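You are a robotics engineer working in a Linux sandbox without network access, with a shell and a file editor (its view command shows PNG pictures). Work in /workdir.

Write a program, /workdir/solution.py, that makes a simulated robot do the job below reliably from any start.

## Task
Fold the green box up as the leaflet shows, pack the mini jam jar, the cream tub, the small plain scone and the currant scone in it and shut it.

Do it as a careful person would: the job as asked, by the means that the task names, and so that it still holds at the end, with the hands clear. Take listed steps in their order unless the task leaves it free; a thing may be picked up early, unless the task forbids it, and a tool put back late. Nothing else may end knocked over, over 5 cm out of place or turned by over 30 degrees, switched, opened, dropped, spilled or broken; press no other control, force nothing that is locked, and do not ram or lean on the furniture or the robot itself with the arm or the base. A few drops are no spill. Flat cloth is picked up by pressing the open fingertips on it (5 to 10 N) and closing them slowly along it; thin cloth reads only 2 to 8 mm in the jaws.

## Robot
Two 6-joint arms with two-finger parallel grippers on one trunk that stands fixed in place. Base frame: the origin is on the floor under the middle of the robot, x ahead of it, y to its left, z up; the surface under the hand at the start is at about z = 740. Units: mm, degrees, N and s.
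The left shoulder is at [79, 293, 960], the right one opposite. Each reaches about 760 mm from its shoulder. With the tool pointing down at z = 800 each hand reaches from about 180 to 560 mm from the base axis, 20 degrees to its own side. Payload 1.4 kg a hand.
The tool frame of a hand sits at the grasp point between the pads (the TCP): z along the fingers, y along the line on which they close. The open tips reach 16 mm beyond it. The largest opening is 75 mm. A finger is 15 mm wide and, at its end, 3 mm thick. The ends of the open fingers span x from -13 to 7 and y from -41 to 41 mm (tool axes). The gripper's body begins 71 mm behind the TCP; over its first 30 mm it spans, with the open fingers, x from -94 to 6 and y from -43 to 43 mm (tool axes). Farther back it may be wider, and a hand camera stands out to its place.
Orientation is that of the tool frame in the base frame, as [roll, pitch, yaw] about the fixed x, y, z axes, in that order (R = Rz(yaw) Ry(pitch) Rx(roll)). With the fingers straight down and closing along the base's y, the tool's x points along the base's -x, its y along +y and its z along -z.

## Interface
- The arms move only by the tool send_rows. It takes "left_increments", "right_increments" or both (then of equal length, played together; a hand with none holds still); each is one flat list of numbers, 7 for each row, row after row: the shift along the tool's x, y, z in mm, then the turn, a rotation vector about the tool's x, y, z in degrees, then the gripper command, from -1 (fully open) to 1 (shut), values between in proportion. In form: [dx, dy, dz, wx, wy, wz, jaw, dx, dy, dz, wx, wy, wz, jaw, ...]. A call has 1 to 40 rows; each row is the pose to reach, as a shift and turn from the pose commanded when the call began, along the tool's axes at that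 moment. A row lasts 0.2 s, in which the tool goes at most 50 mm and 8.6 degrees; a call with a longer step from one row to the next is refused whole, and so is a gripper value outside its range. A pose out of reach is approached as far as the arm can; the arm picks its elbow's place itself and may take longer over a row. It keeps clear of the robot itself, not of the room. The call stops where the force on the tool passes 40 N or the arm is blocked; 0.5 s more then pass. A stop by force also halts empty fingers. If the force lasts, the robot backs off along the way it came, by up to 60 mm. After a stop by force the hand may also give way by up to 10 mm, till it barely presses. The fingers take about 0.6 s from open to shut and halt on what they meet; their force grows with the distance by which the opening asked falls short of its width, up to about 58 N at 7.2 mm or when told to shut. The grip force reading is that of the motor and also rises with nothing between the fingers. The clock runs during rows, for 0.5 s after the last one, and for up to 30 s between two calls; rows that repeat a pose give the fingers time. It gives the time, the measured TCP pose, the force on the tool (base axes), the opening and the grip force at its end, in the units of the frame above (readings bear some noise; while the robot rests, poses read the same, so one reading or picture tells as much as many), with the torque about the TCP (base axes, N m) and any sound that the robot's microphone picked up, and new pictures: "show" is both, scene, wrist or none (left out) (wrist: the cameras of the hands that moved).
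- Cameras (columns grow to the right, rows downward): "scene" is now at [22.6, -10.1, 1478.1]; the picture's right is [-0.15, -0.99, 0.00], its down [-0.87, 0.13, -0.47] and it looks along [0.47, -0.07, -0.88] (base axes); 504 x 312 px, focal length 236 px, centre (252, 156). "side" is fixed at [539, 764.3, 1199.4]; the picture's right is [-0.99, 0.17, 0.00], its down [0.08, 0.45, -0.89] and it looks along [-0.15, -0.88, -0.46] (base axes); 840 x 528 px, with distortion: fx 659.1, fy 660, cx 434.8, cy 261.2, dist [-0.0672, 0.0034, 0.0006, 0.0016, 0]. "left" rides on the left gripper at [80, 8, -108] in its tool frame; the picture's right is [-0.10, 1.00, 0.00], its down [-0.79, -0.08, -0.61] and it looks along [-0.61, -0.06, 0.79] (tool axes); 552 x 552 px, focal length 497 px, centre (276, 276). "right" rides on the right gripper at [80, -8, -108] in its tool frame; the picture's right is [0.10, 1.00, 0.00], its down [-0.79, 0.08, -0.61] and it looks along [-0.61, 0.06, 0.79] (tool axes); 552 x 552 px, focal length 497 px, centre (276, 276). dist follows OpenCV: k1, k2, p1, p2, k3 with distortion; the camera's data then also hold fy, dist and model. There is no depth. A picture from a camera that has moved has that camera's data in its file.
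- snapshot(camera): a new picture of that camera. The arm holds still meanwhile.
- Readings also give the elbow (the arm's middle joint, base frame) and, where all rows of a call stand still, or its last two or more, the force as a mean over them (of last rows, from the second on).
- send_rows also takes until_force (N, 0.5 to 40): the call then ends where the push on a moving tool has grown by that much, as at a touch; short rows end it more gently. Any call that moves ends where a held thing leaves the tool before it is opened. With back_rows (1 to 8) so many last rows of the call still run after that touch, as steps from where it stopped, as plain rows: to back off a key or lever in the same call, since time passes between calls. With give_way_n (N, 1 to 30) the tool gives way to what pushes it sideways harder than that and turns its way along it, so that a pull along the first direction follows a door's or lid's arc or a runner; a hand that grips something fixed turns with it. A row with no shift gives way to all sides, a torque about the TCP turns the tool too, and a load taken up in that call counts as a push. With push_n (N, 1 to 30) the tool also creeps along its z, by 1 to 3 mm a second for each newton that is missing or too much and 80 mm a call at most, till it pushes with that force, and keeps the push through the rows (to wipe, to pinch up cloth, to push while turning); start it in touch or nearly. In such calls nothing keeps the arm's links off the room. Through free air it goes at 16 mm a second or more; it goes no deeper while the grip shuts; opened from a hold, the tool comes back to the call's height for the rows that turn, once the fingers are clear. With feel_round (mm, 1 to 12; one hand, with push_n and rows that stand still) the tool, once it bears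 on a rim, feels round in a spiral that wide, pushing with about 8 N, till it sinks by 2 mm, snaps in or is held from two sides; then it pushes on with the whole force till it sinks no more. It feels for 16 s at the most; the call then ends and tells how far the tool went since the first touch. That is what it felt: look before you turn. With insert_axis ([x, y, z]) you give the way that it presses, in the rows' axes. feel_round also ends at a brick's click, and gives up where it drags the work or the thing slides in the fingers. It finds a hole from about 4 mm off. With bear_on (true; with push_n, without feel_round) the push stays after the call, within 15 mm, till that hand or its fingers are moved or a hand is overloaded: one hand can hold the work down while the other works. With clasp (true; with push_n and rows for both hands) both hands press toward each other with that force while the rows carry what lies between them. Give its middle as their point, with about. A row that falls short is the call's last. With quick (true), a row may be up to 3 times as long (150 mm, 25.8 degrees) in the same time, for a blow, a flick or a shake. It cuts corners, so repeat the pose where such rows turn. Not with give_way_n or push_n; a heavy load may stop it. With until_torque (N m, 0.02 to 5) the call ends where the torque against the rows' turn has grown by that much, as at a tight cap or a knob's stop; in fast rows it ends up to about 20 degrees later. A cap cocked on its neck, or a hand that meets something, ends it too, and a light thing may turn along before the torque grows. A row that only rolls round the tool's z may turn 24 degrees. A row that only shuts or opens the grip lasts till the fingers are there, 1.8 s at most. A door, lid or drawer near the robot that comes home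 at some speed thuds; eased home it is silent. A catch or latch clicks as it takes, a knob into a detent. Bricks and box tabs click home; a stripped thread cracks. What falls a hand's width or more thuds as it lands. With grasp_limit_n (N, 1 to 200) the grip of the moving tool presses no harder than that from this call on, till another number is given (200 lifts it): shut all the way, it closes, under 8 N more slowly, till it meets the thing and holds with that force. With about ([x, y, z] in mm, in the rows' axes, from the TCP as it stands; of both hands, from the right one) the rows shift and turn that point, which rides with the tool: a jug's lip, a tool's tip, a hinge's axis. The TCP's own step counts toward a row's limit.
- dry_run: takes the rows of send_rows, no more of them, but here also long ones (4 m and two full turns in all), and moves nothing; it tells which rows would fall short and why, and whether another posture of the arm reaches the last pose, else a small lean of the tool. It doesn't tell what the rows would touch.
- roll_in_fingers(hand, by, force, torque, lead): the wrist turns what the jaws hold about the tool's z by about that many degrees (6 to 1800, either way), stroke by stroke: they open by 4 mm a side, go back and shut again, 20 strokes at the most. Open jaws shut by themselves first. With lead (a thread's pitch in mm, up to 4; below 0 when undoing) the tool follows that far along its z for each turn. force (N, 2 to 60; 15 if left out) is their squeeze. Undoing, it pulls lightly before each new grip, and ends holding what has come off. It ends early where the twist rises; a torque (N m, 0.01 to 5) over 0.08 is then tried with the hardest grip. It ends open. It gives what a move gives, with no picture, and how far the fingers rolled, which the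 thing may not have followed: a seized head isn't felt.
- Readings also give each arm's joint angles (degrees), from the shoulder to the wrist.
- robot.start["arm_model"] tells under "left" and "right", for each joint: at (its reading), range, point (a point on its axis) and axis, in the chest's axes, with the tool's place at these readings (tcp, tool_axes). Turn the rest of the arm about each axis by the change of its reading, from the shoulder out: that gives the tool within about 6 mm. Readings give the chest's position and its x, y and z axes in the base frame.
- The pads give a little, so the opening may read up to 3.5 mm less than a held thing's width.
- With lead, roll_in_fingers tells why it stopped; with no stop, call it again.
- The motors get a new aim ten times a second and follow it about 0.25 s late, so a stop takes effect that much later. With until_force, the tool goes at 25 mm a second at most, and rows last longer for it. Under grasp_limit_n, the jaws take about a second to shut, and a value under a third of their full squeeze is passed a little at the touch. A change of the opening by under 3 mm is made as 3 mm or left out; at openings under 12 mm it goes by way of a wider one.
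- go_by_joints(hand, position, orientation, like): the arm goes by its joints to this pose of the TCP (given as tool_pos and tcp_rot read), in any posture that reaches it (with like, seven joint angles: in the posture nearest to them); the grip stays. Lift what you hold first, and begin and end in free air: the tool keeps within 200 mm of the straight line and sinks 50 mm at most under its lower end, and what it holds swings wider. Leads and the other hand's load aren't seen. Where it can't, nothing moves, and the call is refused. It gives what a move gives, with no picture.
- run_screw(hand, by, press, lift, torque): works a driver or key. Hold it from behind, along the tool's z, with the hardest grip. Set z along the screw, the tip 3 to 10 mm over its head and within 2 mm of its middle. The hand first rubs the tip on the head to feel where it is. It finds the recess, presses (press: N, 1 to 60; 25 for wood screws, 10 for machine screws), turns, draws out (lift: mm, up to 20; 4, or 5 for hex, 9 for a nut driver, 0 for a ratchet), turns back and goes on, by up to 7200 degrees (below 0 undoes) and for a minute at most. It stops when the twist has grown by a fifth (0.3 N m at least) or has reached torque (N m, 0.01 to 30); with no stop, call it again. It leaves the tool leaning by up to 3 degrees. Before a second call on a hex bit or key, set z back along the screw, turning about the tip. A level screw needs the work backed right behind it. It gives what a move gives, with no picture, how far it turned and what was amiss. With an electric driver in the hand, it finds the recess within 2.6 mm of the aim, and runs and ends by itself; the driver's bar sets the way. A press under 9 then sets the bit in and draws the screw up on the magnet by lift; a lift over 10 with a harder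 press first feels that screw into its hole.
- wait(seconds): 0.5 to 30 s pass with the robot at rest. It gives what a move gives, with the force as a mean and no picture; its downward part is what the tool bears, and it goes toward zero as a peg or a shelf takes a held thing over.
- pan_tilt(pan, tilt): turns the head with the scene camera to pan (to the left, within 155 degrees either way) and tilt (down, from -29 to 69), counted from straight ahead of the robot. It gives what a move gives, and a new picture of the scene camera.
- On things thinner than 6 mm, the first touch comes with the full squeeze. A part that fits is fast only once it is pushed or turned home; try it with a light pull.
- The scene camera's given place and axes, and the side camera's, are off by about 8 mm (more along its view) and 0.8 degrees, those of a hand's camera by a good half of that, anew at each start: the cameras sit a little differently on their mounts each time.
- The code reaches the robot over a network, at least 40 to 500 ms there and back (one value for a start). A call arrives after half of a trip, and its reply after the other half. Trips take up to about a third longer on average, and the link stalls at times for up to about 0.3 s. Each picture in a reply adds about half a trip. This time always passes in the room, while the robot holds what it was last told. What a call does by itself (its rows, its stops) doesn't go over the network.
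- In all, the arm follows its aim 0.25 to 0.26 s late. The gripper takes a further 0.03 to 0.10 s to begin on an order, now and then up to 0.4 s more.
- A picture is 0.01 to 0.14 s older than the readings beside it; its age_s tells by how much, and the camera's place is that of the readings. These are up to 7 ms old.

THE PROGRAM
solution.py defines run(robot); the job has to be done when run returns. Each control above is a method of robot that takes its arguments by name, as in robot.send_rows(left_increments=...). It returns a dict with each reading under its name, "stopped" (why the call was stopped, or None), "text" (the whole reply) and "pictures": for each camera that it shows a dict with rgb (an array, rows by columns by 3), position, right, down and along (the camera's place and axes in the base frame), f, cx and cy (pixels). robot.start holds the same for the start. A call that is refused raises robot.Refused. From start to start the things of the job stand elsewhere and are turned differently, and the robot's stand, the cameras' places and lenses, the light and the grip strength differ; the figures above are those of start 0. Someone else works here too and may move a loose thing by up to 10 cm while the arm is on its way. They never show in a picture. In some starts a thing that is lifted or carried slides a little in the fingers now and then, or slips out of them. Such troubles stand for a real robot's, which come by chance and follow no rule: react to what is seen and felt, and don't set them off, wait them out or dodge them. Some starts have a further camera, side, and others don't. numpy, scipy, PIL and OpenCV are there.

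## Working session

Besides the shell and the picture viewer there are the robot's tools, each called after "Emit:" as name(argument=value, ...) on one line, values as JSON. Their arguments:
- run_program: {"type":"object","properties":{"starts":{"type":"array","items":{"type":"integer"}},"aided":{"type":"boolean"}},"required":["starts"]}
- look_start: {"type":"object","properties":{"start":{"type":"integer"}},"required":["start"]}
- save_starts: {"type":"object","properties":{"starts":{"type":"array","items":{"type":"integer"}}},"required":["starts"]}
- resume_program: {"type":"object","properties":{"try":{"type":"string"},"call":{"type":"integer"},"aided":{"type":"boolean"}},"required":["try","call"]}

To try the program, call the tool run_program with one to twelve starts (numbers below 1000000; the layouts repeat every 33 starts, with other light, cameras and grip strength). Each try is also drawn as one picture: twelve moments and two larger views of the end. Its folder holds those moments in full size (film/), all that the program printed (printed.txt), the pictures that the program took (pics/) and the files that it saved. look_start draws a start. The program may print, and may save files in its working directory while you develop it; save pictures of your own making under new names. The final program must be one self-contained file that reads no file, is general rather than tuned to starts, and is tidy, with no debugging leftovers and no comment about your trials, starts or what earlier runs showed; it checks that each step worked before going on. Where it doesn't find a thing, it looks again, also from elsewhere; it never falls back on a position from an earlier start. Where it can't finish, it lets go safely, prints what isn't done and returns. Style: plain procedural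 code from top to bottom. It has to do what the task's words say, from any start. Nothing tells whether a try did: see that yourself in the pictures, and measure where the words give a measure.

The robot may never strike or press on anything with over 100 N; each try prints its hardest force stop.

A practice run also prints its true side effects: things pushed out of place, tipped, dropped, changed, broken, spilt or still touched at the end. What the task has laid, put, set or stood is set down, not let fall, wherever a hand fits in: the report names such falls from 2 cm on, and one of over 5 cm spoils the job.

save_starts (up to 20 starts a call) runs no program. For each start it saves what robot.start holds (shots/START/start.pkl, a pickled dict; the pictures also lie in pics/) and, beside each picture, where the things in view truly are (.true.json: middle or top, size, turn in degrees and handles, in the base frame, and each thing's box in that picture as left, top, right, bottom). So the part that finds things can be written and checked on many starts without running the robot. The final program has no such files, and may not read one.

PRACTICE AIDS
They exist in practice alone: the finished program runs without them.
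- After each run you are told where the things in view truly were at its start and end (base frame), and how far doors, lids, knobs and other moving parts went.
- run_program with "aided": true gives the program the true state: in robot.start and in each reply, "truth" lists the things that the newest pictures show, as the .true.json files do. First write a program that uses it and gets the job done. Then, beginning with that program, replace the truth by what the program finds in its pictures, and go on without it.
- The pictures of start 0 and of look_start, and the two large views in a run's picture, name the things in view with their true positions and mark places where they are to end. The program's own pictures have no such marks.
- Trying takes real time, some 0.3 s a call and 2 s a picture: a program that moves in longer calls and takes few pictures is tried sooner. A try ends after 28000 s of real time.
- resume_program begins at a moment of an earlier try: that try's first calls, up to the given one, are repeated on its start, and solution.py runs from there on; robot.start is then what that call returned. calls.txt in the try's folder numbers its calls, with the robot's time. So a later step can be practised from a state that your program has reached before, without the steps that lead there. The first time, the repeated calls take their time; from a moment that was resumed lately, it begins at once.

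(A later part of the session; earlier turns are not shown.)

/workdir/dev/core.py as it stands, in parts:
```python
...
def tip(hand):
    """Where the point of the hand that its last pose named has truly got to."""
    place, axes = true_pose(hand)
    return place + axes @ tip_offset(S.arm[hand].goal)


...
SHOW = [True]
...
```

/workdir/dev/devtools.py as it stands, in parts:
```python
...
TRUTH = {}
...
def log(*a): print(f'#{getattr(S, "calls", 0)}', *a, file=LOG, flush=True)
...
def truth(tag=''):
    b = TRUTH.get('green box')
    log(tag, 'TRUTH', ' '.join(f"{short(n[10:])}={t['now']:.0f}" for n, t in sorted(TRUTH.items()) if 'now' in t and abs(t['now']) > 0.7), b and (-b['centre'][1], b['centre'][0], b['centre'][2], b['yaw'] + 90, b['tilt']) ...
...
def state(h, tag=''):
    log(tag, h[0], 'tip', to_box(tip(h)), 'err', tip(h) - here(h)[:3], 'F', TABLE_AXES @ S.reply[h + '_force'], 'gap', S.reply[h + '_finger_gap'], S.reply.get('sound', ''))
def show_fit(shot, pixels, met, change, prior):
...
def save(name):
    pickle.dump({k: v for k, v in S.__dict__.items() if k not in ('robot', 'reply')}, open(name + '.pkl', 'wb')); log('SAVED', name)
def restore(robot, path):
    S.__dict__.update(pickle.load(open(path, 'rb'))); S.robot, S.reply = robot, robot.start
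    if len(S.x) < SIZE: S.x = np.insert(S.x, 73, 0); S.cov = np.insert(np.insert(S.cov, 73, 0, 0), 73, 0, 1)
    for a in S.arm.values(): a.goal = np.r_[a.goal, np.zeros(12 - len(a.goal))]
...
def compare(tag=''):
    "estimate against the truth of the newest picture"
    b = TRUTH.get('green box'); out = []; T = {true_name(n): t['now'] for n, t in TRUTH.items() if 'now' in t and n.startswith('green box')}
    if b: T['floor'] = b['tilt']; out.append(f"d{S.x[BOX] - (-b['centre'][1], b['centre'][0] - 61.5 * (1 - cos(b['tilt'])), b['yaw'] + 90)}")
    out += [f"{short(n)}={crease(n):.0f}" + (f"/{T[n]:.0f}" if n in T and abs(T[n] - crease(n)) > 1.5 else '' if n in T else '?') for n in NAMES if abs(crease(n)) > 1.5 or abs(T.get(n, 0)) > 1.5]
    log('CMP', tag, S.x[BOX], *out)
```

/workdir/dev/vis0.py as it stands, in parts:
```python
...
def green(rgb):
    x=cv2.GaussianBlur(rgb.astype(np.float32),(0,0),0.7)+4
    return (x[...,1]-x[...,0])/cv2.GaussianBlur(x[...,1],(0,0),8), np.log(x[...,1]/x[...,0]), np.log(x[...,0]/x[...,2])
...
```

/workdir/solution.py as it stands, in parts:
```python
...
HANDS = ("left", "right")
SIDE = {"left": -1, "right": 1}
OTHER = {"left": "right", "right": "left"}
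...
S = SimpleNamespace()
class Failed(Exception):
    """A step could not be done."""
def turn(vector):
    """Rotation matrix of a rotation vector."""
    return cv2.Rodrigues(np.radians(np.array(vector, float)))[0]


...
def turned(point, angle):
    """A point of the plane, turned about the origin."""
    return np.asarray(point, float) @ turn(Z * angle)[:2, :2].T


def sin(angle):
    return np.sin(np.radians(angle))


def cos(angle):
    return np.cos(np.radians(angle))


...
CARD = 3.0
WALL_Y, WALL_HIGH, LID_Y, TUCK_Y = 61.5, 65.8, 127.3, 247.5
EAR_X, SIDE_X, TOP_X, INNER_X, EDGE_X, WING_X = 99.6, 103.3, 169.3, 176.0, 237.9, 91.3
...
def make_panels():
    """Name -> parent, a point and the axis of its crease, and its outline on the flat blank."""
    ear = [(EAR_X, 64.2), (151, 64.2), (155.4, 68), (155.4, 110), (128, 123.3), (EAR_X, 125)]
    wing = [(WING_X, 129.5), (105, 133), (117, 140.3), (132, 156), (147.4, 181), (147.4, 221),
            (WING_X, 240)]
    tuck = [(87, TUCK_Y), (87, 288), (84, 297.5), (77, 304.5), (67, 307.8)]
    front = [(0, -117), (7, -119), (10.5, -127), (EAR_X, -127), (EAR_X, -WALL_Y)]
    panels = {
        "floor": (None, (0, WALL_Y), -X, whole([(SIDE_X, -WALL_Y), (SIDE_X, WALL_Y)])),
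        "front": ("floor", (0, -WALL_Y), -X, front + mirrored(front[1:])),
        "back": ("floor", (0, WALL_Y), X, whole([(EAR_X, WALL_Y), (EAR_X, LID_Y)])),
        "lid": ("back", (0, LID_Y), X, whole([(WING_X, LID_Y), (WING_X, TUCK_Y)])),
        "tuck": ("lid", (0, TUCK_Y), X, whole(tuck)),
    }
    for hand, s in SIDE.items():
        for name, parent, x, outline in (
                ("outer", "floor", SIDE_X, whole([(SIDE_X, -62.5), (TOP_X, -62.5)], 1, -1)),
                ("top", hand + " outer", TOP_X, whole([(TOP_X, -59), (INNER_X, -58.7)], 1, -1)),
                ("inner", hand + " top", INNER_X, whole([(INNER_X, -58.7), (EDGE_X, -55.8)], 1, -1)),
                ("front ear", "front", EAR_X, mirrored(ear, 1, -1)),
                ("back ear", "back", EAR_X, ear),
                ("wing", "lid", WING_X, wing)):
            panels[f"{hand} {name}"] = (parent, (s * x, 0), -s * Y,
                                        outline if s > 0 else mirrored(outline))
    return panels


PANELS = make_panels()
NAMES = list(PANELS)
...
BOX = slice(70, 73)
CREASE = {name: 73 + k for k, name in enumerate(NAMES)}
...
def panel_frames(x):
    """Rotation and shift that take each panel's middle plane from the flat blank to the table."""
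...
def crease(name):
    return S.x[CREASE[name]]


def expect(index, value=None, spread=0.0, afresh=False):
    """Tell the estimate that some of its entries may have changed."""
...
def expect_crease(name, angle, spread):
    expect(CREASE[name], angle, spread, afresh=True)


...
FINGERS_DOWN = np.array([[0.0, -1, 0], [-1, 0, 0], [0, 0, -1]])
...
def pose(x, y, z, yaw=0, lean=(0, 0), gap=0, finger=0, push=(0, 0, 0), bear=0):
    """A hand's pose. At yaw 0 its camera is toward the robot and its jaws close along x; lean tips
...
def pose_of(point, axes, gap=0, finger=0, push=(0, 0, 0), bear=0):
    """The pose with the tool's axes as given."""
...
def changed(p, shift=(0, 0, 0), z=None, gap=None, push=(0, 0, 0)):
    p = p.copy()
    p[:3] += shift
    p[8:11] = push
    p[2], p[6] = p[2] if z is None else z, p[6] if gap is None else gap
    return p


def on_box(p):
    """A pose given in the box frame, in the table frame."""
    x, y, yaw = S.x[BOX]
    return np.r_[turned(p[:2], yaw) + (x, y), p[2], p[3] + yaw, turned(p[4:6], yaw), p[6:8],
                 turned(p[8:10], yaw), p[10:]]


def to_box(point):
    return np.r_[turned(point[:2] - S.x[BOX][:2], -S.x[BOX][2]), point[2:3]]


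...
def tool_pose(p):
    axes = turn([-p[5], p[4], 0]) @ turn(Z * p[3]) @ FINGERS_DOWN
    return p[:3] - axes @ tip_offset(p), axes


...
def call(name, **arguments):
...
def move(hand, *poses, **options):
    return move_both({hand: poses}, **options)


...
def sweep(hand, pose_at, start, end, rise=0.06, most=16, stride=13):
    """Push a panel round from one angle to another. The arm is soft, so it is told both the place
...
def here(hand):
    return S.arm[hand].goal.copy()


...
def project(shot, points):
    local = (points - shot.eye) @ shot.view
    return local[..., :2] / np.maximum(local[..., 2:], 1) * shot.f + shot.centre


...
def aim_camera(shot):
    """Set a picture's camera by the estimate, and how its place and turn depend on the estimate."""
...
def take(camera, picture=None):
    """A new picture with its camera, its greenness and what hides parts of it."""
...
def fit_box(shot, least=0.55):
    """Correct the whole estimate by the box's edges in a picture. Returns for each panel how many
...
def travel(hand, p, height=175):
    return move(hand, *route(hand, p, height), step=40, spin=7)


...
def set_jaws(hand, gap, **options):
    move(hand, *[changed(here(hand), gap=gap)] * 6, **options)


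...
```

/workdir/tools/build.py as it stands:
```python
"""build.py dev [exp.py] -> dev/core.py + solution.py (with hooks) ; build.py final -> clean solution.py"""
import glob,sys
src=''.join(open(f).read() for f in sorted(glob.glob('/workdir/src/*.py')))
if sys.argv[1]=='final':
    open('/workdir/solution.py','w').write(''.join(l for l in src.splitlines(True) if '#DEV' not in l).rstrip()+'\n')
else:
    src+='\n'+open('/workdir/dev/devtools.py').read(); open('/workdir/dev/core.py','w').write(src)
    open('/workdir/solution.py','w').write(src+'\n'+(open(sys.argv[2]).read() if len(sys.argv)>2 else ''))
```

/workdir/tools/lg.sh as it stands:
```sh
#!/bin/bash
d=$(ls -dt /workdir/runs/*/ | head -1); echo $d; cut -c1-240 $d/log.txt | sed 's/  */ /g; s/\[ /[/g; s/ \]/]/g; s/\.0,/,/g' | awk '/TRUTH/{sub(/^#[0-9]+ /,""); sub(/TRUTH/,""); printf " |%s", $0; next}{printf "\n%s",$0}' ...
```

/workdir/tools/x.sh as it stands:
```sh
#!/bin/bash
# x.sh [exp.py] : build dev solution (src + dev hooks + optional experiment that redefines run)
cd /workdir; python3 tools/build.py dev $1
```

```bash
cd /workdir; cat > src/g_fold.py <<'E'
# ---------------------------------------------------------------- poses and looks for the folding

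def folded(angles):
    """The estimate with some creases set otherwise."""
    x = S.x.copy()
    x[[CREASE[name] for name in angles]] = list(angles.values())
    return x


def on_panel(angles, name, point, off=0):
    """Where a point of the flat blank lies, so far off its panel's middle plane, and the panel's axes."""
    rotations, shifts = panel_frames(folded(angles))
    k = NAMES.index(name)
    return rotations[k] @ (*point, off) + shifts[k], rotations[k]


def touch(angles, name, point, off, yaw, lean, force=0, gap=0, finger=0):
    """A fingertip at a point of a panel, pushing it the way it folds."""
    place, axes = on_panel(angles, name, point, off)
    return pose(*place, yaw + S.x[BOX][2], turned(lean, S.x[BOX][2]), gap, finger, axes[:, 2] * force)


def astride(angles, name, point, heading, flip, gap=0):
    """The jaws on either face of a panel, the hand lying in its plane toward a heading."""
    place, axes = on_panel(angles, name, point)
    along, across = -np.array([cos(heading), sin(heading), 0]), flip * np.array([-sin(heading), cos(heading), 0])
    return pose_of(place, axes @ np.c_[across, np.cross(along, across), along], gap)


def box_shift(x, y, z):
    return np.r_[turned((x, y), S.x[BOX][2]), z]


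def agreement(shots, x):
    """About how many more square mm of green than of other colours the box would cover in pictures."""
    rotations, shifts = panel_frames(x)
    total = 0
    for shot in shots:
        mask = np.zeros(shot.green.shape, np.uint8)
        for k, name in enumerate(NAMES):
            corners = np.array(PANELS[name][3]) @ rotations[k][:, :2].T + shifts[k]
            cv2.fillPoly(mask, [np.int32(np.clip(project(shot, corners) - 0.5, -4000, 4000) * 8)], 1, shift=3)
        covered = (mask > shot.hidden)
        scale = np.linalg.norm(shot.eye - (*x[BOX][:2], 0)) / shot.f
        total += (2 * np.count_nonzero(shot.green[covered] > 0.13) - covered.sum()) * scale ** 2
    return total


def scan(shots, names, low, high):
    """Set the named creases to the one angle that fits the pictures best, in doubt the expected one."""
    angles = np.arange(low, high + 1, 3)
    scores = np.array([agreement(shots, folded(dict.fromkeys(names, a))) for a in angles])
    best = angles[np.argmax(scores - 6 * abs(angles - crease(names[0])))]
    log("scan", names, round(crease(names[0])), "->", best, np.int32(scores - scores.max())[::max(len(angles) // 10, 1)])  #DEV
    for name in names:
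        expect_crease(name, best, 3)


def standby_pose(hand):
    s = SIDE[hand]
    return on_box(pose(s * 205, -35, 150, s * 75, (s * 6, 0), 75))


def stand_by(hand):
    if np.linalg.norm((here(hand) - standby_pose(hand))[:7]) > 25:
        travel(hand, standby_pose(hand), 150)


def inspect(hand, *scans):
    """Look at the box from beside it. Each scan names creases and the range that they may be in."""
    stand_by(hand)
    shots = [take("scene")]
    keep_truth()  #DEV
    shots.append(take(hand))
    keep_truth(True)  #DEV
    for *names, low, high in scans:
        scan(shots, names, low, high)
    expect(BOX, None, [6, 6, 1.5])
    fitted = False
    for shot in shots:
        aim_camera(shot)
        fitted = bool(fit_box(shot, 0.4)) or fitted
    compare()  #DEV
    if not fitted:
        raise Failed("the box is not where it should be")


def let_go(hand, gap, shift=(0, 0, 70)):
    """Ease off, open the jaws, and leave by a shift in the box frame."""
    p = changed(here(hand), gap=gap)
    move(hand, changed(here(hand)), p, p, p, changed(p, box_shift(*shift)), step=20)


def grips_card(hand):
    return 0.9 < S.reply[hand + "_finger_gap"] < 8


# ---------------------------------------------------------------- front and back wall

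def press_floor(hand):
    s = SIDE[hand]
    p = on_box(pose(s * 30, 15, 3, 0, (s * 15, 8), 70))
    travel(hand, changed(p, z=40), 120)
    move(hand, p, changed(p, push=-22 * Z), step=8)
    expect_crease("floor", 0, 0)


def draw_up_ear(hand, tilt):
    """Nothing gets under the flat blank, so an ear is drawn up by the friction at its edge."""
    s, name = SIDE[hand], hand + " back ear"

    def at_edge(angle, inward=0, up=0):
        p = touch({name: angle}, name, (s * 157.4, 89), -0.5, 0, (s * (tilt + 0.7 * angle), 0))
        return changed(p, push=on_panel({name: angle}, name, (0, 0))[1] @ (-s * inward, 0, up))

    travel(hand, changed(at_edge(0), box_shift(s * 6, 0, 12)), 100)
    move(hand, changed(at_edge(0), box_shift(s * 4, 0, 0), push=-2 * Z), at_edge(0, 6, -3), step=5)
    state(hand, "edge")  #DEV
    move(hand, *[at_edge(a, 6, min(a / 18, 0.8)) for a in range(0, 43, 7)], step=10, spin=5)
    peek("lifted", hand)  #DEV
    move(hand, *[changed(here(hand), box_shift(s * x, 0, z)) for x, z in ((0, 0), (15, 20), (40, 30))], step=15)
    expect_crease(name, 10, 7)


def fold_back_ear(hand):
    """Get under a back ear and press it flat, so that it stays upright."""
    s, name = SIDE[hand], hand + " back ear"

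    def at(angle, force=0):
        out, off, tilt = (np.interp(angle, (0, 50, 120), v) for v in ((47, 42, 42), (-8, -3, -3), (50, 40, 18)))
        p = touch({name: angle}, name, (s * (EAR_X + out), 100), off, s * angle / 8.5, (s * tilt, -10), force)
        return changed(p, z=max(p[2], 3), push=p[8:11])

    travel(hand, changed(at(0), box_shift(s * 30, 0, 30)), 110)
    move(hand, changed(at(0), box_shift(s * 25, 0, 5)), changed(at(0), box_shift(s * 15, 0, 0)), at(0), step=14)
    move(hand, *[at(a, a / 70) for a in range(15, 170, 15)], at(172, 3), at(172, 3), step=14)
    peek("flat", hand)  #DEV
    move(hand, at(150, 1), at(120), at(90), changed(at(85), box_shift(s * 10, 0, 60)), step=20)
    expect_crease(name, 90, 3)
    inspect(hand, (name, -12, 110))
    return crease(name) > 60


def ear_grip(hand, angle, lean, gap=0, force=0):
    """The jaws on the upright back ear, with the back wall at an angle."""
    y, z = turned((40, 33), angle) + (WALL_Y, CARD / 2)
    return on_box(pose(SIDE[hand] * EAR_X, y, z, 0, (0, lean), gap, push=-force * Z))


def swing_back_wall(hand, end):
    """Take the back wall by its ear and turn it up. Returns the hand's pose for each angle."""
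    start = crease("back")

    def at(angle, gap=0, force=0):
        return ear_grip(hand, angle, max(end - start - 51, -3) - (angle - start), gap, force)

    for _ in range(3):
        travel(hand, changed(ear_grip(hand, start, -12, 36), box_shift(0, -15, 70)), 150)
        move(hand, at(start, 36), step=20)
        set_jaws(hand, 0)
        state(hand, "ear")  #DEV
        if grips_card(hand):
            move(hand, *[at(a, 0, 4.5) for a in np.linspace(start, end, 5)[1:]], step=10, spin=5)
            peek("swung", "scene")  #DEV
            return at
        let_go(hand, 36, (0, -15, 70))
        inspect(hand)
    raise Failed("the back wall's ear could not be gripped")


def bend_back_wall(hand, end):
    """Bend the back wall so that it keeps a part of the angle."""
    at, stays = swing_back_wall(hand, end), 0.6 * (end - 14)
    move(hand, at(stays + 8, 0, 2), step=10, spin=5)
    let_go(hand, 36, (0, -20, 70))
    expect_crease("back", stays - 2, 3)


def start_back_wall():
    """Fold an ear and bend the back wall by it. The blank then rocks back and lifts its front."""
    for tilt in (13, 6, 18, 10, 15, 4):
        press_floor("left")
        inspect("right")
        draw_up_ear("right", tilt)
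        inspect("right")
        if crease("right back ear") > 7 and fold_back_ear("right"):
            break
    else:
        raise Failed("no ear of the flat box could be lifted")
    save("ear")  #DEV
    let_go("left", 70)
    stand_by("left")
    for end in (51, 56, 60):
        bend_back_wall("right", end)
        expect_crease("floor", crease("back"), 3)
        inspect("right", ("back", "floor", 0, 40))
        if crease("floor") > 12:
            return
    raise Failed("the back wall does not stay bent")


def fold_front_wall():
    """Get under the front wall and press it over so far that it stays upright."""
    def at(angle, force=0):
        lean = np.array([36, -29]) - min(angle / 90, 1) * np.array([11, 1])
        return touch({"floor": 0, "front": angle}, "front", (35, -WALL_Y - 47), -4, 65, lean, force)

    for _ in range(3):
        start = max(crease("front") - 10, 0)
        under = changed(at(start), z=max(at(start)[2], 4))
        travel("right", changed(under, box_shift(20, -45, 70)), 130)
        move("right", changed(under, box_shift(10, -30, 15)), under, step=20)
        press_floor("left")
        peek("pressed", "scene")  #DEV
        force = sweep("right", at, max(start, 25), 165)[1]
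        peek("over", "scene")  #DEV
        move("right", *[at(a, force * (a - 90) / 80) for a in (150, 130, 110, 90)], at(70),
             changed(at(70), box_shift(0, -10, 50)), step=20)
        let_go("left", 70, (0, 0, 120))
        stand_by("left")
        expect_crease("front", 86, 3)
        expect_crease("floor", crease("back"), 3)
        for hand in HANDS:
            expect_crease(hand + " front ear", -36, 6)
        inspect("right", ("floor", 0, 30), ("front", 0, 100))
        if crease("front") > 72:
            return
    raise Failed("the front wall does not stay up")


def front_grip(hand, angles, gap=0, force=0):
    s = SIDE[hand]
    return changed(astride(angles, "front", (s * 58, -100), s * 18 - 90, s, gap), push=-force * Z)


def hold_front(hand, site):
    """Take the box by its front wall and hold it down at the site."""
    for _ in range(3):
        p = front_grip(hand, {}, 40)
        travel(hand, changed(p, -60 * tool_pose(p)[1][:, 2]), 160)
        move(hand, p, step=20)
        set_jaws(hand, 0)
        state(hand, "front")  #DEV
        if grips_card(hand):
            upright = {"floor": 0, "front": 88}
            lifted = changed(front_grip(hand, upright), 6 * Z)
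            expect(BOX, site)
            move(hand, lifted, changed(front_grip(hand, upright), 6 * Z), front_grip(hand, upright),
                 front_grip(hand, upright, 0, 7), step=10)
            expect_crease("floor", 0, 0.5)
            expect_crease("front", 88, 1.5)
            inspect(OTHER[hand])
            return
        let_go(hand, 40)
        inspect(hand, ("floor", 0, 30), ("front", 50, 100))
    raise Failed("the front wall could not be gripped")


# ---------------------------------------------------------------- ears and side walls

def fold_front_ear(hand):
    s, name = SIDE[hand], hand + " front ear"

    def at(angle, force=0):
        return touch({name: angle}, name, (s * (EAR_X + 42), -103), -5, s * (angle / 4.9 - 20), (s * 12, -8), force)

    for _ in range(3):
        start = min(crease(name), 60)
        travel(hand, at(start - 25), 120)
        move(hand, *[at(a, np.clip((a - start) / 70, 0, 2.5)) for a in np.arange(start - 20, 170, 15)],
             at(172, 2.5), at(172, 2.5), step=14)
        peek("flat", hand)  #DEV
        move(hand, at(150, 1), at(120), at(90), changed(at(85), z=110), step=20)
        expect_crease(name, 94, 3)
        inspect(hand, (name, -42, 110))
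        if crease(name) > 70:
            return
    raise Failed(f"the {name} does not stay in")


def flap_pose(hand, outer, curl, roll, gap=0, force=0, out=36, y=-5, pitch=32, off=None):
    """One fingertip on the back of a side's inner wall. The side is up by outer and bent over by curl."""
    s, top = SIDE[hand], min(max(curl / 2, curl - 13), 90)
    off = -4 - 26 * np.tan(np.radians(max(0, 100 - roll - outer - curl))) if off is None else off
    place, axes = on_panel({hand + " outer": outer, hand + " top": top, hand + " inner": curl - top, "floor": 0},
                           hand + " inner", (s * (INNER_X + out), y), off)
    gap = np.clip((105 - s * to_box(place)[0]) / cos(roll), 0, 70) if gap is None else gap
    tool = turn(Z * S.x[BOX][2]) @ turn(Y * s * roll) @ turn(X * pitch) @ FINGERS_DOWN
    return pose_of(place, tool, gap, -s, axes[:, 2] * force)


def raise_side(hand):
    """Bend a side up so that it stays off the table. The other hand lifts the box to let a finger under."""
    s, holder = SIDE[hand], OTHER[hand]

    def at(outer, curl=0, force=0, off=None):
        return flap_pose(hand, outer, curl, 50, 0, force, 42, 0, 12, off)

    for _ in range(3):
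        low, under = changed(here(holder)), changed(at(0, off=0), 3 * Z)
        move(holder, low, changed(low, 45 * Z), step=15)
        travel(hand, changed(under, box_shift(s * 45, 0, 10)), 115)
        move(hand, under, step=20)
        move(holder, low, changed(low, push=-12 * Z), step=12)
        move(hand, *[at(a, a / 4, a / 75) for a in (25, 37, 50, 62, 75, 88)], step=15)
        peek("up", "scene")  #DEV
        move(hand, at(65, 10, 0.3), at(38), changed(at(33), box_shift(s * 25, 0, 0)),
             changed(at(33), box_shift(s * 25, 0, 90)), step=20)
        expect_crease(hand + " outer", 40, 3)
        inspect(hand, (hand + " outer", 0, 60))
        if crease(hand + " outer") > 25:
            return
    raise Failed(f"the {hand} side does not stay up")


def roll_side(hand):
    """Stand a side up and roll its inner wall over the ears, till the open jaws are astride both."""
    start = flap_pose(hand, crease(hand + " outer") - 6, 0, 50, 45)
    travel(hand, changed(start, box_shift(SIDE[hand] * 25, 0, 0)), 150)
    move(hand, flap_pose(hand, crease(hand + " outer") - 2, 0, 50, 45), step=20)
    for stage in ((65, 4, 50, 45, 0.6), (90, 25, 48, 52, 2), (90, 60, 42, 52, 3), (90, 90, 30, None, 3.5),
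                  (90, 105, 24, None, 4), (90, 125, 17, None, 4), (90, 150, 6, None, 3)):
        move(hand, flap_pose(hand, *stage), step=12, spin=4)
        peek(stage[:2], "scene+" + hand)  #DEV


def seat_pose(hand, z, gap, force=0, inward=0):
    """The jaws astride a side wall, with the palm over its top."""
    return on_box(pose_of((SIDE[hand] * (99.5 - inward), 10, z), turn(X * 41) @ FINGERS_DOWN, gap, 0, -force * Z, 82))


def seat_side(hand):
    """Pinch the inner wall home and press on the top till its tabs click into the floor."""
    move(hand, seat_pose(hand, 32, 38, inward=14), seat_pose(hand, 17, 36, inward=12), step=12)
    for _ in range(3):
        move(hand, *[seat_pose(hand, 17, 0)] * 6, grasp_limit_n=200)
        move(hand, *[seat_pose(hand, 17, 0)] * 2, grasp_limit_n=6)
        state(hand, "pinched")  #DEV
        heard = ""
        for force in (12, 17, 21, 24):
            move(hand, seat_pose(hand, 14, 0, force), step=8)
            state(hand, force)  #DEV
            heard += S.reply.get("heard") or ""
            if "click" in heard:
                break
        move(hand, seat_pose(hand, 14, 0, 8), step=10, grasp_limit_n=200)
        peek("seated", "scene+" + hand)  #DEV
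        if "click" in heard:
            for part, angle in (("outer", 90), ("top", 90), ("inner", 90), ("front ear", 90), ("back ear", 90)):
                expect_crease(f"{hand} {part}", angle, 1)
            return
        move(hand, seat_pose(hand, 20, 0), *[seat_pose(hand, 20, 22, inward=5)] * 3, step=10)
    raise Failed(f"the {hand} side wall does not lock")


def fold_box(site):
    start_back_wall()
    save("back")  #DEV
    fold_front_wall()
    save("front")  #DEV
    fold_left(site)
    save("left")  #DEV
    fold_right(site)
    save("right")  #DEV
    lock_sides()


def fold_left(site):
    hold_front("right", site)
    fold_front_ear("left")
    if not any(fold_back_ear("left") for _ in range(3)):
        raise Failed("the left back ear does not stay in")
    raise_side("left")
    for _ in range(3):
        bend_back_wall("left", min(crease("back") + 56, 90))
        inspect("left", ("back", 10, 70))
        if crease("back") > 33:
            break
    let_go("right", 40, (20, 0, 90))
    inspect("right", ("floor", 0, 45))


def fold_right(site):
    stand_by("right")
    hold_front("left", site)
    fold_front_ear("right")
    raise_side("right")


def lock_sides():
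    at = swing_back_wall("right", 89)
    move("right", at(89, 0, 15), step=10)
    expect_crease("back", 87, 2)
    let_go("left", 40, (-20, 0, 90))
    inspect("left")
    save("up")  #DEV
    roll_side("left")
    seat_side("left")
    let_go("right", 36, (0, -10, 70))
    inspect("right")
    save("one")  #DEV
    roll_side("right")
    seat_side("right")
    for hand in HANDS:
        move(hand, seat_pose(hand, 18, 0))
        let_go(hand, 30, (0, -20, 100))
        stand_by(hand)
    inspect("right")


E
cat >> dev/devtools.py <<'E'
_KEPT = {}
def keep_truth(merge=False):
    if merge: TRUTH.update({k: v for k, v in _KEPT.items() if k not in TRUTH})
    _KEPT.clear(); _KEPT.update(TRUTH)
def peek(tag='', cam='scene'):
    if 'truth' not in S.robot.start: return
    seen = {}
    for c in cam.split('+'): call('snapshot', camera=c); seen.update(TRUTH)
    TRUTH.update(seen); truth(tag)
E
cat > exp/e9.py <<'E'
def run(robot):
    restore(robot,'/workdir/runs/068_start2/ready.pkl'); start_back_wall(); save('back'); fold_front_wall(); save('front')
E
tools/x.sh exp/e9.py; python3 -c "import ast;ast.parse(open('/workdir/solution.py').read())"
```

```text
(no output)
```

Emit:
resume_program(try="068_start2", call=72, aided=true)

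```text
start 2: the program crashed; ended at 408 s after 115 calls; force stops 3, the hardest at 54 N; side effects: none; picture: runs/069_start2/film.png
truly, at the start (base frame, mm): green box middle [388.0, -44.0, 742.0], turned -90.0 degrees; mini jam jar middle [568.0, -282.0, 761.0], turned -25.0 degrees; green box inside top [392.0, -44.0, 743.0], turned -90.0 degrees; cream tub middle [515.0, -431.0, 757.0], turned -10.0 degrees; small plain scone middle [658.0, 192.0, 758.0], turned 87.0 degrees; currant scone middle [363.0, 282.0, 758.0], turned 44.0 degrees; green box right front ear middle [295.0, -171.0, 742.0], turned to -0.0 degrees (shut 90.0, open 0.0); green box left front ear middle [295.0, 84.0, 742.0], turned to -0.0 degrees (shut 90.0, open 0.0); green box right outer wall middle [389.0, -180.0, 742.0], turned to 0.0 degrees (shut 90.0, open 0.0); green box right wall top middle [389.0, -216.0, 742.0], turned to -0.0 degrees (shut 90.0, open 0.0); green box right inner wall middle [389.0, -252.0, 742.0], turned to -0.0 degrees (shut 90.0, open 0.0); green box front wall middle [294.0, -44.0, 742.0], turned to -0.0 degrees (shut 90.0, open 0.0); green box left outer wall middle [388.0, 93.0, 742.0], turned to 0.0 degrees (shut 90.0, open 0.0); green box right back ear middle [482.0, -171.0, 742.0], turned to -0.0 degrees (shut 90.0, open 0.0); green box left wall top middle [388.0, 129.0, 742.0], turned to -0.0 degrees (shut 90.0, open 0.0); green box left inner wall middle [388.0, 165.0, 742.0], turned to -0.0 degrees (shut 90.0, open 0.0)
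truly, at the end (base frame, mm): green box middle [381.0, -6.0, 742.0], turned -89.0 degrees; mini jam jar middle [395.0, -437.0, 761.0], turned -49.0 degrees; green box inside top [385.0, -6.0, 743.0], turned -89.0 degrees; cream tub middle [515.0, -431.0, 757.0], turned -10.0 degrees; small plain scone middle [658.0, 192.0, 758.0], turned 87.0 degrees; currant scone middle [298.0, 464.0, 758.0], turned 128.0 degrees; green box right inner wall middle [384.0, -215.0, 742.0], turned to 0.0 degrees (shut 90.0, open 0.0); green box right wall top middle [383.0, -179.0, 742.0], turned to 0.2 degrees (shut 90.0, open 0.0); green box right outer wall middle [383.0, -143.0, 742.0], turned to 0.0 degrees (shut 90.0, open 0.0); green box right front ear middle [290.0, -135.0, 742.0], turned to 0.1 degrees (shut 90.0, open 0.0); green box right back ear middle [465.0, -105.0, 778.0], turned to 89.0 degrees (shut 90.0, open 0.0); green box left inner wall middle [378.0, 203.0, 742.0], turned to -0.0 degrees (shut 90.0, open 0.0); green box left wall top middle [379.0, 167.0, 742.0], turned to 0.3 degrees (shut 90.0, open 0.0); green box left outer wall middle [379.0, 130.0, 742.0], turned to 0.0 degrees (shut 90.0, open 0.0); green box left front ear middle [286.0, 120.0, 742.0], turned to 0.1 degrees (shut 90.0, open 0.0); green box left back ear middle [471.0, 123.0, 751.0], turned to 0.0 degrees (shut 90.0, open 0.0)
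truly, parts that move: green box right front ear turns from 90 (shut) to 0 (open) degrees: -0 at the start, -0 to 0.1 on the way, 0.1 at the end; green box left front ear turns from 90 (shut) to 0 (open) degrees: -0 at the start, -0 to 0.1 on the way, 0.1 at the end; green box right outer wall turns from 90 (shut) to 0 (open) degrees: 0 at the start, 0 to 0.3 on the way, 0 at the end; green box right wall top turns from 90 (shut) to 0 (open) degrees: -0 at the start, -0 to 0.2 on the way, 0.2 at the end; green box right inner wall turns from 90 (shut) to 0 (open) degrees: -0 at the start, -0 to -0 on the way, 0 at the end; green box front wall turns from 90 (shut) to 0 (open) degrees: -0 at the start, -0 to 0.2 on the way, 0.2 at the end; green box left outer wall turns from 90 (shut) to 0 (open) degrees: 0 at the start, 0 to 0.1 on the way, 0 at the end; green box right back ear turns from 90 (shut) to 0 (open) degrees: -0 at the start, -0 to 172 on the way, 89 at the end
Traceback (most recent call last):
  File "solution.py", line 1720, in run
    restore(robot,'/workdir/runs/068_start2/ready.pkl'); start_back_wall(); save('back'); fold_front_wall(); save('front')
                                                                                          ~~~~~~~~~~~~~~~^^
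  File "solution.py", line 1417, in fold_front_wall
    raise Failed("the front wall does not stay up")
<run_path>.Failed: the front wall does not stay up
```

```bash
cd /workdir; tools/lg.sh | cut -c1-220
```

```text
/workdir/runs/069_start2/
#77 fit scene 274/285 [-0.3 -0.3 -0.3 0. -0. -0. 0.1 0.1 0.]
#77 fit right 200/209 [-0.9 0.1 1.5 0.2 0. 0.1 0.7 -0. -0.]
#77 CMP [1.9 391.3 0.1] d[-6.1 3.3 0.1]
#79 edge r tip [155.1 91.4 1.1] err [-2.3 2.4 0.1] F [7.1 1.8 3.7] gap 0.0  |lifted  (8, 388, 741, 0, 0)
#85 fit scene 275/284 [-0.3 -0.2 -0.2 0. -0. -0. -0.6 0.1 0.]
#85 fit right 200/211 [-0.4 -0. 0.6 0. 0.1 0.1 0.4 0.2 -0.]
#85 CMP [1.7 391.5 0.1] d[-6.3 3.5 0.1]
#89 fit scene 274/283 [-0.1 -0.1 -0.1 0. -0. -0. -0.8 -0.6 0.1]
#89 fit right 202/209 [-0.1 0. 0.5 0. 0. 0. 0.2 0. -0.]
#89 CMP [1.1 390.9 0.1] d[-5.9 3.9 0.1]
#91 edge r tip [155.2 89.9 0.5] err [-2.2 0.9 -0.5] F [8.7 -5.7 3.1] gap 0.0  |lifted  rBaEa=1 (7, 387, 741, 0, 0)
#97 fit scene 276/283 [-0.2 -0.1 -0. 0. -0. -0. -0.4 -0.1 0.]
#97 fit right 202/209 [-0.2 0. 0.4 0. 0.1 0. 0.3 0.1 0.]
#97 CMP [1. 390.9 0.2] d[-6. 3.9 0.2]
#101 fit scene 277/285 [-0.1 -0. -0.1 0. -0. -0. -1.3 -0.6 -0.]
#101 fit right 206/209 [-0. -0. 0.2 0. 0. 0. 0. 0.1 -0.]
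#101 CMP [-0.3 390.4 0.1] d[-6.3 3.4 0.1]
#103 edge r tip [155.1 89. 0.6] err [-2.3 0. -0.4] F [7.6 -6.4 3.5] gap 0.0  |lifted  rBaEa=2 (6, 387, 741, 0, 0)
#109 fit scene 275/284 [-0.2 -0. -0. 0. -0. -0. -0.3 -0. 0.]
#109 fit right 205/209 [-0.1 0. 0.1 0. 0. 0. 0.2 0.1 -0.]
#109 CMP [-0.3 390.4 0.2] d[-6.3 3.4 0.2]
#113 fit scene 276/284 [-0. -0.1 -0.1 0. -0. -0. -1.4 -0.7 -0.]
#113 fit right 206/209 [-0.1 -0. 0.2 0. -0. 0. 0.1 0. -0.]
#113 CMP [-1.6 389.7 0.1] d[-5.6 3.7 0.1]
#115 edge r tip [154.7 89.4 0.4] err [-2.7 0.4 -0.6] F [7.7 -5.8 4.1] gap 0.0  |lifted  rBaEa=39 (4, 386, 741, 0, 0)
#121 fit scene 276/286 [0. -0.1 -0.1 0. 0. -0. -0.3 0.1 0.1]
#121 fit right 202/207 [-0. 0. 0.2 0. 0.1 0. 0. -0.1 -0.]
#121 CMP [-1.8 389.7 0.2] d[-5.8 3.7 0.2] rBaEa=16? |flat  rBaEa=172 (4, 386, 741, 0, 0)
#129 scan ['right back ear'] 90 -> 99 [-5178 -5180 -4877 -4014 -3128 -2234 -1647 -1078 -478 -85 0]
#129 fit scene 289/297 [0. -0.1 -0.1 0. 0. -0. 0. 0.1 0.]
#129 fit right 176/186 [-0. -0.1 0.2 -0. 0.1 0. 0. 0.1 -0.]
#129 CMP [-1.8 389.9 0.2] d[-5.8 3.9 0.2] rBaEa=99/93
#129 SAVED ear
#134 ear r tip [97.2 106.6 36.2] err [-2.4 5.1 1.7] F [-1.6 4.1 2.3] gap 2.0  |swung  Ba=49 rBaEa=90 (5, 379, 741, 0, 0)
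#141 scan ['back', 'floor'] 20 -> 18 [-19351 -16872 -14368 -11359 -8042 -4038 0 -1924 -7138 -12907 -18830 -24492 -30800 -37288]
#141 fit scene 297/330 [-0.3 -0.1 -0.2 0. -0. -0. 0. -3. 0.4]
#141 fit right 214/246 [0.4 -0.4 -0.1 0. -0.1 -0.1 -0.5 -0.3 0.1]
#141 CMP [-2.3 386.6 0.7] d[-6.3 3.6 0.7] Fl=18 Ba=18? rBaEa=99/89
#141 SAVED back
#142 STOP None ["right hand out of reach, approached as far as the arm can: row 12 (row 12: the arm would meet the robot's body; short by 23.0 mm and 0.0 degrees)"]
#143 STOP None ["right hand out of reach, approached as far as the arm can: row 1 (row 1: the arm would meet the robot's body; short by 24.0 mm and 1.0 degrees)"] |pressed  Ba=18 rBaEa=89 (4, 383, 741, 0, 0)
#147 EXTRA {'stops so far': '1, the hardest at 54 N', 'stopped in row 4 (right hand)': "the force on the tool passed its limit at 54 N (the readings are from after the stop) (hand on the robot's body); the commanded pose
#147 STOP stopped in row 4 (right hand): the force on the tool passed its limit at 54 N (the readings are from after the stop) (hand on the robot's body); the commanded pose is now the measured one [] |over  Ba=18 rBaEa=
#149 EXTRA {'stops so far': '2, the hardest at 54 N', 'stopped in row 5 (right hand)': "the force on the tool passed its limit at 45 N (the readings are from after the stop) (hand on the robot's body); the commanded pose
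#149 STOP stopped in row 5 (right hand): the force on the tool passed its limit at 45 N (the readings are from after the stop) (hand on the robot's body); the commanded pose is now the measured one []
#150 EXTRA {'stops so far': '2, the hardest at 54 N'}
#151 EXTRA {'stops so far': '2, the hardest at 54 N'}
#151 STOP None ['left hand out of reach, approached as far as the arm can: row 1 (row 1: joint 4 at its end (1 is at the shoulder); short by 28.0 mm and 0.0 degrees)']
#152 EXTRA {'stops so far': '2, the hardest at 54 N'}
#154 scan ['floor'] 18 -> 0 [0 -1335 -3811 -7789 -11453 -15872 -20525 -25156 -30872 -36361 -42849]
#154 scan ['front'] 86 -> 12 [-1340 -22 -1225 -3007 -5799 -8931 -12775 -17081 -18275 -18771 -21320 -23375]
#154 fit scene 268/329 [-0. -0.1 -0.2 0. -0. -0. 1.1 -1.5 0.]
#154 fit right 243/275 [0.4 -0.2 -0. -0.1 0. -0. -0.5 0.2 0.1]
#154 CMP [-1.8 385.4 0.9] d[-6.8 3.4 0.9] Fr=7? Ba=18 lFrEa=-31? rFrEa=-26/0 rBaEa=99/89
#155 EXTRA {'stops so far': '2, the hardest at 54 N'}
#155 STOP None ["right hand out of reach, approached as far as the arm can: row 12 (row 12: the arm would meet the robot's body; short by 19.0 mm and 0.0 degrees)"]
#156 EXTRA {'stops so far': '2, the hardest at 54 N'}
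#156 STOP None ["right hand out of reach, approached as far as the arm can: row 1 (row 1: the arm would meet the robot's body; short by 23.0 mm and 2.0 degrees)"]
#157 EXTRA {'stops so far': '2, the hardest at 54 N'}
#158 EXTRA {'stops so far': '2, the hardest at 54 N'} |pressed  Ba=18 rBaEa=89 (5, 382, 741, 0, 0)
#160 EXTRA {'stops so far': '2, the hardest at 54 N'}
#160 sweep 38 lag 1.1 force 0.8 [29.3 -98.6 24.5]
#161 EXTRA {'stops so far': '2, the hardest at 54 N'}
#161 sweep 50 lag -11.8 force 1.7 [26.3 -84.1 40.5]
#162 EXTRA {'stops so far': '2, the hardest at 54 N'}
#162 sweep 77 lag -6.5 force 1.1 [30.2 -69.2 46.6]
#163 EXTRA {'stops so far': '2, the hardest at 54 N'}
#163 sweep 98 lag -5.1 force 1.0 [31.6 -54.1 45.9]
#164 EXTRA {'stops so far': '2, the hardest at 54 N'}
#164 sweep 117 lag -2.8 force 0.9 [32.2 -42.7 40.2]
#165 EXTRA {'stops so far': '2, the hardest at 54 N'}
#165 sweep 133 lag -4.6 force 0.9 [32.9 -32.5 30.6]
#166 EXTRA {'stops so far': '2, the hardest at 54 N'}
#166 sweep 152 lag -5.7 force 0.8 [34. -24.4 18.7]
#167 EXTRA {'stops so far': '2, the hardest at 54 N'}
#167 sweep 165 lag -6.3 force 0.4 [34. -20.3 9.6] |over  Ba=18 rBaEa=89 (5, 382, 741, 0, 0)
#169 EXTRA {'stops so far': '2, the hardest at 54 N'}
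#170 EXTRA {'stops so far': '2, the hardest at 54 N'}
#171 EXTRA {'stops so far': '2, the hardest at 54 N'}
#172 EXTRA {'stops so far': '2, the hardest at 54 N'}
#174 scan ['floor'] 18 -> 0 [0 -291 -2681 -6971 -11136 -16587 -21681 -27768 -34097 -41369 -48107]
#174 scan ['front'] 86 -> 12 [-1322 -344 -894 -2776 -5107 -8476 -11774 -15792 -17470 -18411 -20727 -22560]
#174 fit scene 298/356 [-0. -0.1 -0.2 0. -0. -0. 0.9 -0.4 -0.]
#174 fit right 229/255 [0.3 -0.2 -0.1 -0.1 0. -0. -0.3 0.2 0.1]
#174 CMP [-1.2 385.2 0.9] d[-6.2 3.2 -0.1] Fr=7? Ba=18? lFrEa=-28/0 rFrEa=-27/0 rBaEa=99/89
#175 EXTRA {'stops so far': '2, the hardest at 54 N'}
#175 STOP None ["right hand out of reach, approached as far as the arm can: row 12 (row 12: the arm would meet the robot's body; short by 29.0 mm and 0.0 degrees)"]
#176 EXTRA {'stops so far': '2, the hardest at 54 N'}
#176 STOP None ["right hand out of reach, approached as far as the arm can: row 1 (row 1: the arm would meet the robot's body; short by 21.0 mm and 1.0 degrees)"]
#177 EXTRA {'stops so far': '2, the hardest at 54 N'}
#178 EXTRA {'stops so far': '2, the hardest at 54 N'} |pressed  Ba=18 rBaEa=89 (5, 382, 741, 1, 0)
#180 EXTRA {'stops so far': '2, the hardest at 54 N'}
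#180 STOP None ["right hand out of reach, approached as far as the arm can: row 1 (row 1: the arm would meet the robot's body; short by 15.0 mm and 0.0 degrees)"] |over  Ba=18 rBaEa=89 (5, 382, 741, 1, 0)
#182 EXTRA {'stops so far': '3, the hardest at 54 N', 'stopped in row 4 (right hand)': "the force on the tool passed its limit at 52 N (the readings are from after the stop) (hand on the robot's body); the commanded pose
#182 STOP stopped in row 4 (right hand): the force on the tool passed its limit at 52 N (the readings are from after the stop) (hand on the robot's body); the commanded pose is now the measured one []
#183 EXTRA {'stops so far': '3, the hardest at 54 N'}
#184 EXTRA {'stops so far': '3, the hardest at 54 N'}
#185 EXTRA {'stops so far': '3, the hardest at 54 N'}
#187 scan ['floor'] 18 -> 0 [0 -529 -3413 -7630 -12158 -17515 -22869 -29138 -35266 -42360 -49056]
#187 scan ['front'] 86 -> 9 [-893 0 -944 -3083 -5305 -8823 -12713 -16947 -18945 -19292 -21578 -23618]
#187 fit scene 337/389 [-0. -0.1 -0.2 0. -0. -0. 1.1 -0.6 0.1]
#187 fit right 262/285 [0.3 -0.3 -0.2 -0.1 0. -0. -0.5 0.1 0.]
#187 CMP [-0.6 384.7 1.1] d[-6.6 3.7 0.1] Fr=7? Ba=18? lFrEa=-29/0 rFrEa=-25/0 rBaEa=99/89
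                                                                                          ~~~~~~~~~~~~~~~^^
  File "solution.py", line 1417, in fold_front_wall
    raise Failed("the front wall does not stay up")
<run_path>.Failed: the front wall does not stay up
```

```bash
cd /workdir; for r in 033 034 035; do d=$(ls -d runs/${r}_*); echo "== $d"; awk '/^def run\(robot\)/{buf=""} {buf=buf $0 "\n"} END{printf "%s", buf}' $d/solution.py | cut -c1-250; grep TRUTH $d/log.txt | sed 's/  */ /g; s/TRUTH//' | cut -c1-70 | tr '\n' '|' | cut -c1-700; echo; done; grep -A4 '^def arc(' runs/035_start2/solution.py | cut -c1-200;  grep -A7 '^def lift_ear(' runs/035_start2/solution.py | cut -c1-250; grep -A4 '^def arc(' runs/027_start2/solution.py | cut -c1-200
```

```text
== runs/033_start2
def run(robot):
    restore(robot,'/workdir/runs/025_start2/h.pkl')
    S.x[BOX][1]+=1
    hand='right'; name='right back ear'
    def P(alpha,N,a,f=.7,side=0): return on_box(arc(pose(155.4,89,1,0,(alpha,0),60,1,(-N,side,f*a/12)),name,a,-1))
    for tag,series in (('lessN',[(8,n,0) for n in (3,2.2,1.6,1.2,.8,.4)]),('moreN',[(8,n,0) for n in (6,8,10,13)]),('alpha',[(a,4,0) for a in (14,20,26,32,38,45)]),
            ('side',[(8,4,s) for s in (1,2,3,4)]),('alpha2',[(a,2.5,0) for a in (14,20,26,32,38,45)]),('neg',[(a,4,0) for a in (5,2,-1)])):
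        p=pose(155.4,89,1,0,(8,0),60,1)
        move(hand,on_box(changed(p,(8,0,30))),on_box(changed(p,(6,0,12))))
        move(hand,on_box(changed(p,(4,0,0),push=(0,0,-3))),step=5)
        move(hand,on_box(changed(p,push=(-6,0,-4))),step=5)
        move(hand,P(8,4,0),P(8,4,7),P(8,4,14),step=5); call('snapshot',camera=hand); out=[round(TRUTH['green box '+name]['now'],1)]
        for alpha,N,side in series:
            if out[-1]<3: break
            move(hand,P(alpha,N,14,side=side),step=5,spin=3); call('snapshot',camera=hand); out+=[(alpha,N,side,*to_box(tip(hand)).round(1).tolist()),round(TRUTH['green box '+name]['now'],1)]
        log(tag,*out); truth()
        move(hand,changed(here(hand),(10,0,25)))
#47  (32.0, 392.0, 741.0, 0.0, 0)|#61  rBaEa=11 (28.0, 393.0, 741.0, 1.0, 0)|#75  (28.0, 393.0, 741.0, 1.0, 0)|#83  (28.0, 393.0, 741.0, 1.0, 0)|#93  (28.0, 393.0, 741.0, 1.0, 0)|#105  rBaEa=15 (28.0, 393.0, 741.0, 1.0, 0)|

== runs/034_start2
def run(robot):
    restore(robot,'/workdir/runs/025_start2/h.pkl')
    S.x[BOX][1]+=1
    hand='right'; name='right back ear'
    for tag,alpha,gap,fing in (('open4',4.5,52,1),('closed10',10,0,0),('closed4',4,0,0),('closed18',18,0,0)):
        def P(N,a,f=.7,side=0): return on_box(arc(pose(155.4+2*(gap==0),89,1,0,(alpha,0),gap,fing,(-N,side,f*a/12)),name,a,-1))
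        p=pose(155.4+2*(gap==0),89,1,0,(alpha,0),gap,fing)
        move(hand,on_box(changed(p,(8,0,30))),on_box(changed(p,(6,0,12))))
        move(hand,on_box(changed(p,(4,0,0),push=(0,0,-3))),step=5)
        move(hand,on_box(changed(p,push=(-6,0,-4))),step=5); state(hand)
        move(hand,P(5,0),P(5,7),P(5,14),step=5); call('snapshot',camera=hand); out=[round(TRUTH['green box '+name]['now'],1)]
        for N in (3,2.2,1.7,1.3,1,.7):
            if out[-1]<3: break
            move(hand,P(N,14),step=5,spin=3); call('snapshot',camera=hand); out+=[(N,),round(TRUTH['green box '+name]['now'],1)]
        log(tag,*out); truth()
        move(hand,changed(here(hand),(10,0,25)))
    let_go('left'); move('left',pose(-250,300,150))
    for tag,yaw,lean,gap,N,way in (('closed',30,(0,0),0,5,(-1,0)),('closed10',30,(0,0),0,12,(1,0)),('lean trail',0,(-25,-10),0,6,(-1,0)),('lean lead',0,(-25,-10),0,6,(1,0)),('open',0,(0,-5),70,6,(-1,0)),('open y',0,(0,-5),70,6,(0,1))):
        p=on_box(pose(50,-30,3,yaw,lean,gap)); w=np.r_[way,0.]
        move(hand,changed(p,z=40),changed(p,z=10)); move(hand,changed(p,push=-N*Z),step=8); a=tip(hand); peek(tag,hand)
        move(hand,changed(p,push=N*(.5*w-Z)),changed(p,25*w,push=N*(.5*w-Z)),step=8); log(tip(hand)-a); peek('',hand)
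        let_go(hand,30); peek('',hand)
#45  (32.0, 392.0, 741.0, 0.0, 0)|#53  rBaEa=1 (32.0, 392.0, 741.0, 0.0, 0)|#69  rBaEa=2 (32.0, 392.0, 741.0, 0.0, 0)|#87  rBaEa=2 (32.0, 392.0, 741.0, 0.0, 0)|#93 closed  rBaEa=2 (32.0, 392.0, 741.0, 0.0, 0)|#95  rBaEa=2 (19.0, 394.0, 741.0, -1.0, 0)|#97  rBaEa=2 (19.0, 394.0, 741.0, -1.0, 0)|#100 closed10  rBaEa=2 (19.0, 394.0, 741.0, -1.0, 0)|#102  rBaEa=2 (32.0, 394.0, 741.0, -1.0, 0)|#104  rBaEa=2 (32.0, 394.0, 741.0, -1.0, 0)|#107 lean trail  rBaEa=2 (32.0, 394.0, 741.0, -1.0, 0)|#109  rBaEa=2 (15.0, 394.0, 741.0, -2.0, 0)|#111  rBaEa=2 (15.0, 395.0, 742.0, -2.0, 0)|#114 lean lead  rBaEa=2 (15.0, 395.0, 741.0, -2.0, 0)|#116  rBaEa=2 (34.0, 394.0, 741.0, -1.0, 0)|#118  rBaEa=2 (34.0, 39

== runs/035_start2
def run(robot):
    restore(robot,'/workdir/runs/025_start2/h.pkl')
    S.x[BOX][1]+=1
    lift_ear('right','right back ear'); lift_ear('right','right front ear'); save('e')
    hand='right'; s=1; d=-1
    p=pose(s*92,d*106,3,0,(s*50,0))
    move(hand,on_box(changed(p,(s*85,0,50))),on_box(changed(p,(s*65,0,8))))
    for dx in (40,30,22,15,8,0,-5):
        ok=move(hand,on_box(changed(p,(dx,0,0))),step=8); state(hand,dx); peek('',hand)
        if not ok: log(S.reply['text']); break
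#40  rBaEa=36 (32.0, 392.0, 741.0, 0.0, 0)|#42 released  rBaEa=14 (32.0, 392.0, 741.0, 0.0, 0)|#46  rFrEa=6 (32.0, 392.0, 741.0, 0.0, 0)|#48 released  rFrEa=6 (32.0, 392.0, 741.0, 0.0, 0)|#51  (30.0, 392.0, 741.0, -1.0, 0)|#53  rFrEa=1 (30.0, 392.0, 741.0, -1.0, 0)|#55  rFrEa=2 (30.0, 392.0, 741.0, -1.0, 0)|#57  rFrEa=3 (30.0, 392.0, 741.0, -1.0, 0)|#59  rFrEa=5 (30.0, 392.0, 741.0, -1.0, 0)|#61  rFrEa=5 (30.0, 392.0, 741.0, -1.0, 0)|#63  rFrEa=5 (30.0, 392.0, 741.0, -1.0, 0)|

def arc(p, name, a, tilt=0):
    "pose p (box frame, flat blank) swung about a crease of the floor; the push swings along"
    _, point, axis, _ = PANELS[name]; c = np.array([*point, 1.5]); R = turn(axis * a); q = p.copy()
    q[:3] = c + R @ (p[:3] - c); q[8:] = R @ p[8:]; q[4:6] += tilt * np.cross(axis, Z)[:2]; return q
def flat_to_box(point, name, **angles):
def lift_ear(hand,name,N=6,alpha=13,top=42,tilt=-.7):
    s=SIDE[hand]; d=1 if 'back' in name else -1
    p=pose(s*157.4,d*89,1,0,(s*alpha,0))
    move(hand,on_box(changed(p,(s*8,0,60))),on_box(changed(p,(s*6,0,12))))
    move(hand,on_box(changed(p,(s*4,0,0),push=(0,0,-2))),on_box(changed(p,push=(-s*N,0,-3))),step=5); state(hand,'preload')
    move(hand,*[on_box(arc(changed(p,push=(-s*N,0,min(a/14,1)*.8)),name,a,tilt)) for a in np.linspace(0,top,7)],step=10,spin=5); state(hand,'lifted'); peek('',hand)
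    move(hand,changed(here(hand)),changed(here(hand),(s*15,0,20)),changed(here(hand),(s*40,0,30)),step=15); peek('released',hand)
def wedge(hand,name,top=35,ly=0):
def arc(p, name, a, tilt=0):
    "pose p (box frame, flat blank) swung about a crease of the floor; the push swings along"
    _, point, axis, _ = PANELS[name]; c = np.array([*point, 1.5]); R = turn(axis * a); q = p.copy()
    q[:3] = c + R @ (p[:3] - c); q[8:] = R @ p[8:]; q[4:6] += tilt * np.cross(axis, Z)[:2]; return q
def flat_to_box(point, name, **angles):
```

```bash
cd /workdir; cat > exp/e9.py <<'E'
def trial(hand,which,tilt,rate,N,top):
    s,name=SIDE[hand],f'{hand} {which} ear'; y=89 if which=='back' else -89
    def at_edge(angle, inward=0, up=0):
        p = touch({name: angle}, name, (s * 157.4, y), -0.5, 0, (s * (tilt + rate * angle), 0))
        return changed(p, push=on_panel({name: angle}, name, (0, 0))[1] @ (-s * inward, 0, up))
    move(hand, changed(at_edge(0), box_shift(s * 10, 0, 40)), changed(at_edge(0), box_shift(s * 6, 0, 12)))
    move(hand, changed(at_edge(0), box_shift(s * 4, 0, 0), push=-2 * Z), at_edge(0, N, -3), step=5); a=to_box(tip(hand))
    move(hand, *[at_edge(a, N, min(a / 18, 0.8)) for a in range(0, top+1, 7)], step=10, spin=5); b=to_box(tip(hand))
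    call('snapshot',camera=hand); t=TRUTH.get('green box '+name,{}).get('now')
    move(hand, *[changed(here(hand), box_shift(s * x, 0, z)) for x, z in ((0, 0), (15, 20), (40, 30))], step=15)
    log(name,tilt,rate,N,top,'->',t,a,b)
def run(robot):
    restore(robot,'/workdir/runs/068_start2/ready.pkl'); SHOW[0]=False
    for hand in ('right','left'):
        press_floor(OTHER[hand]); inspect(hand)
        for tilt,rate,N in ((13,0,6),(10,0,6),(16,0,6),(13,-.7,6),(13,0,4),(20,-.7,6)):
            trial(hand,'back',tilt,rate,N,14)
        inspect(hand)
        trial(hand,'back',13,0 if hand=='right' else -.6,6,42)
        trial(hand,'front',13,0 if hand=='left' else -.6,6,42)
        let_go(OTHER[hand],70); stand_by(OTHER[hand]); inspect(hand)
E
tools/x.sh exp/e9.py
```

```text
(no output)
```

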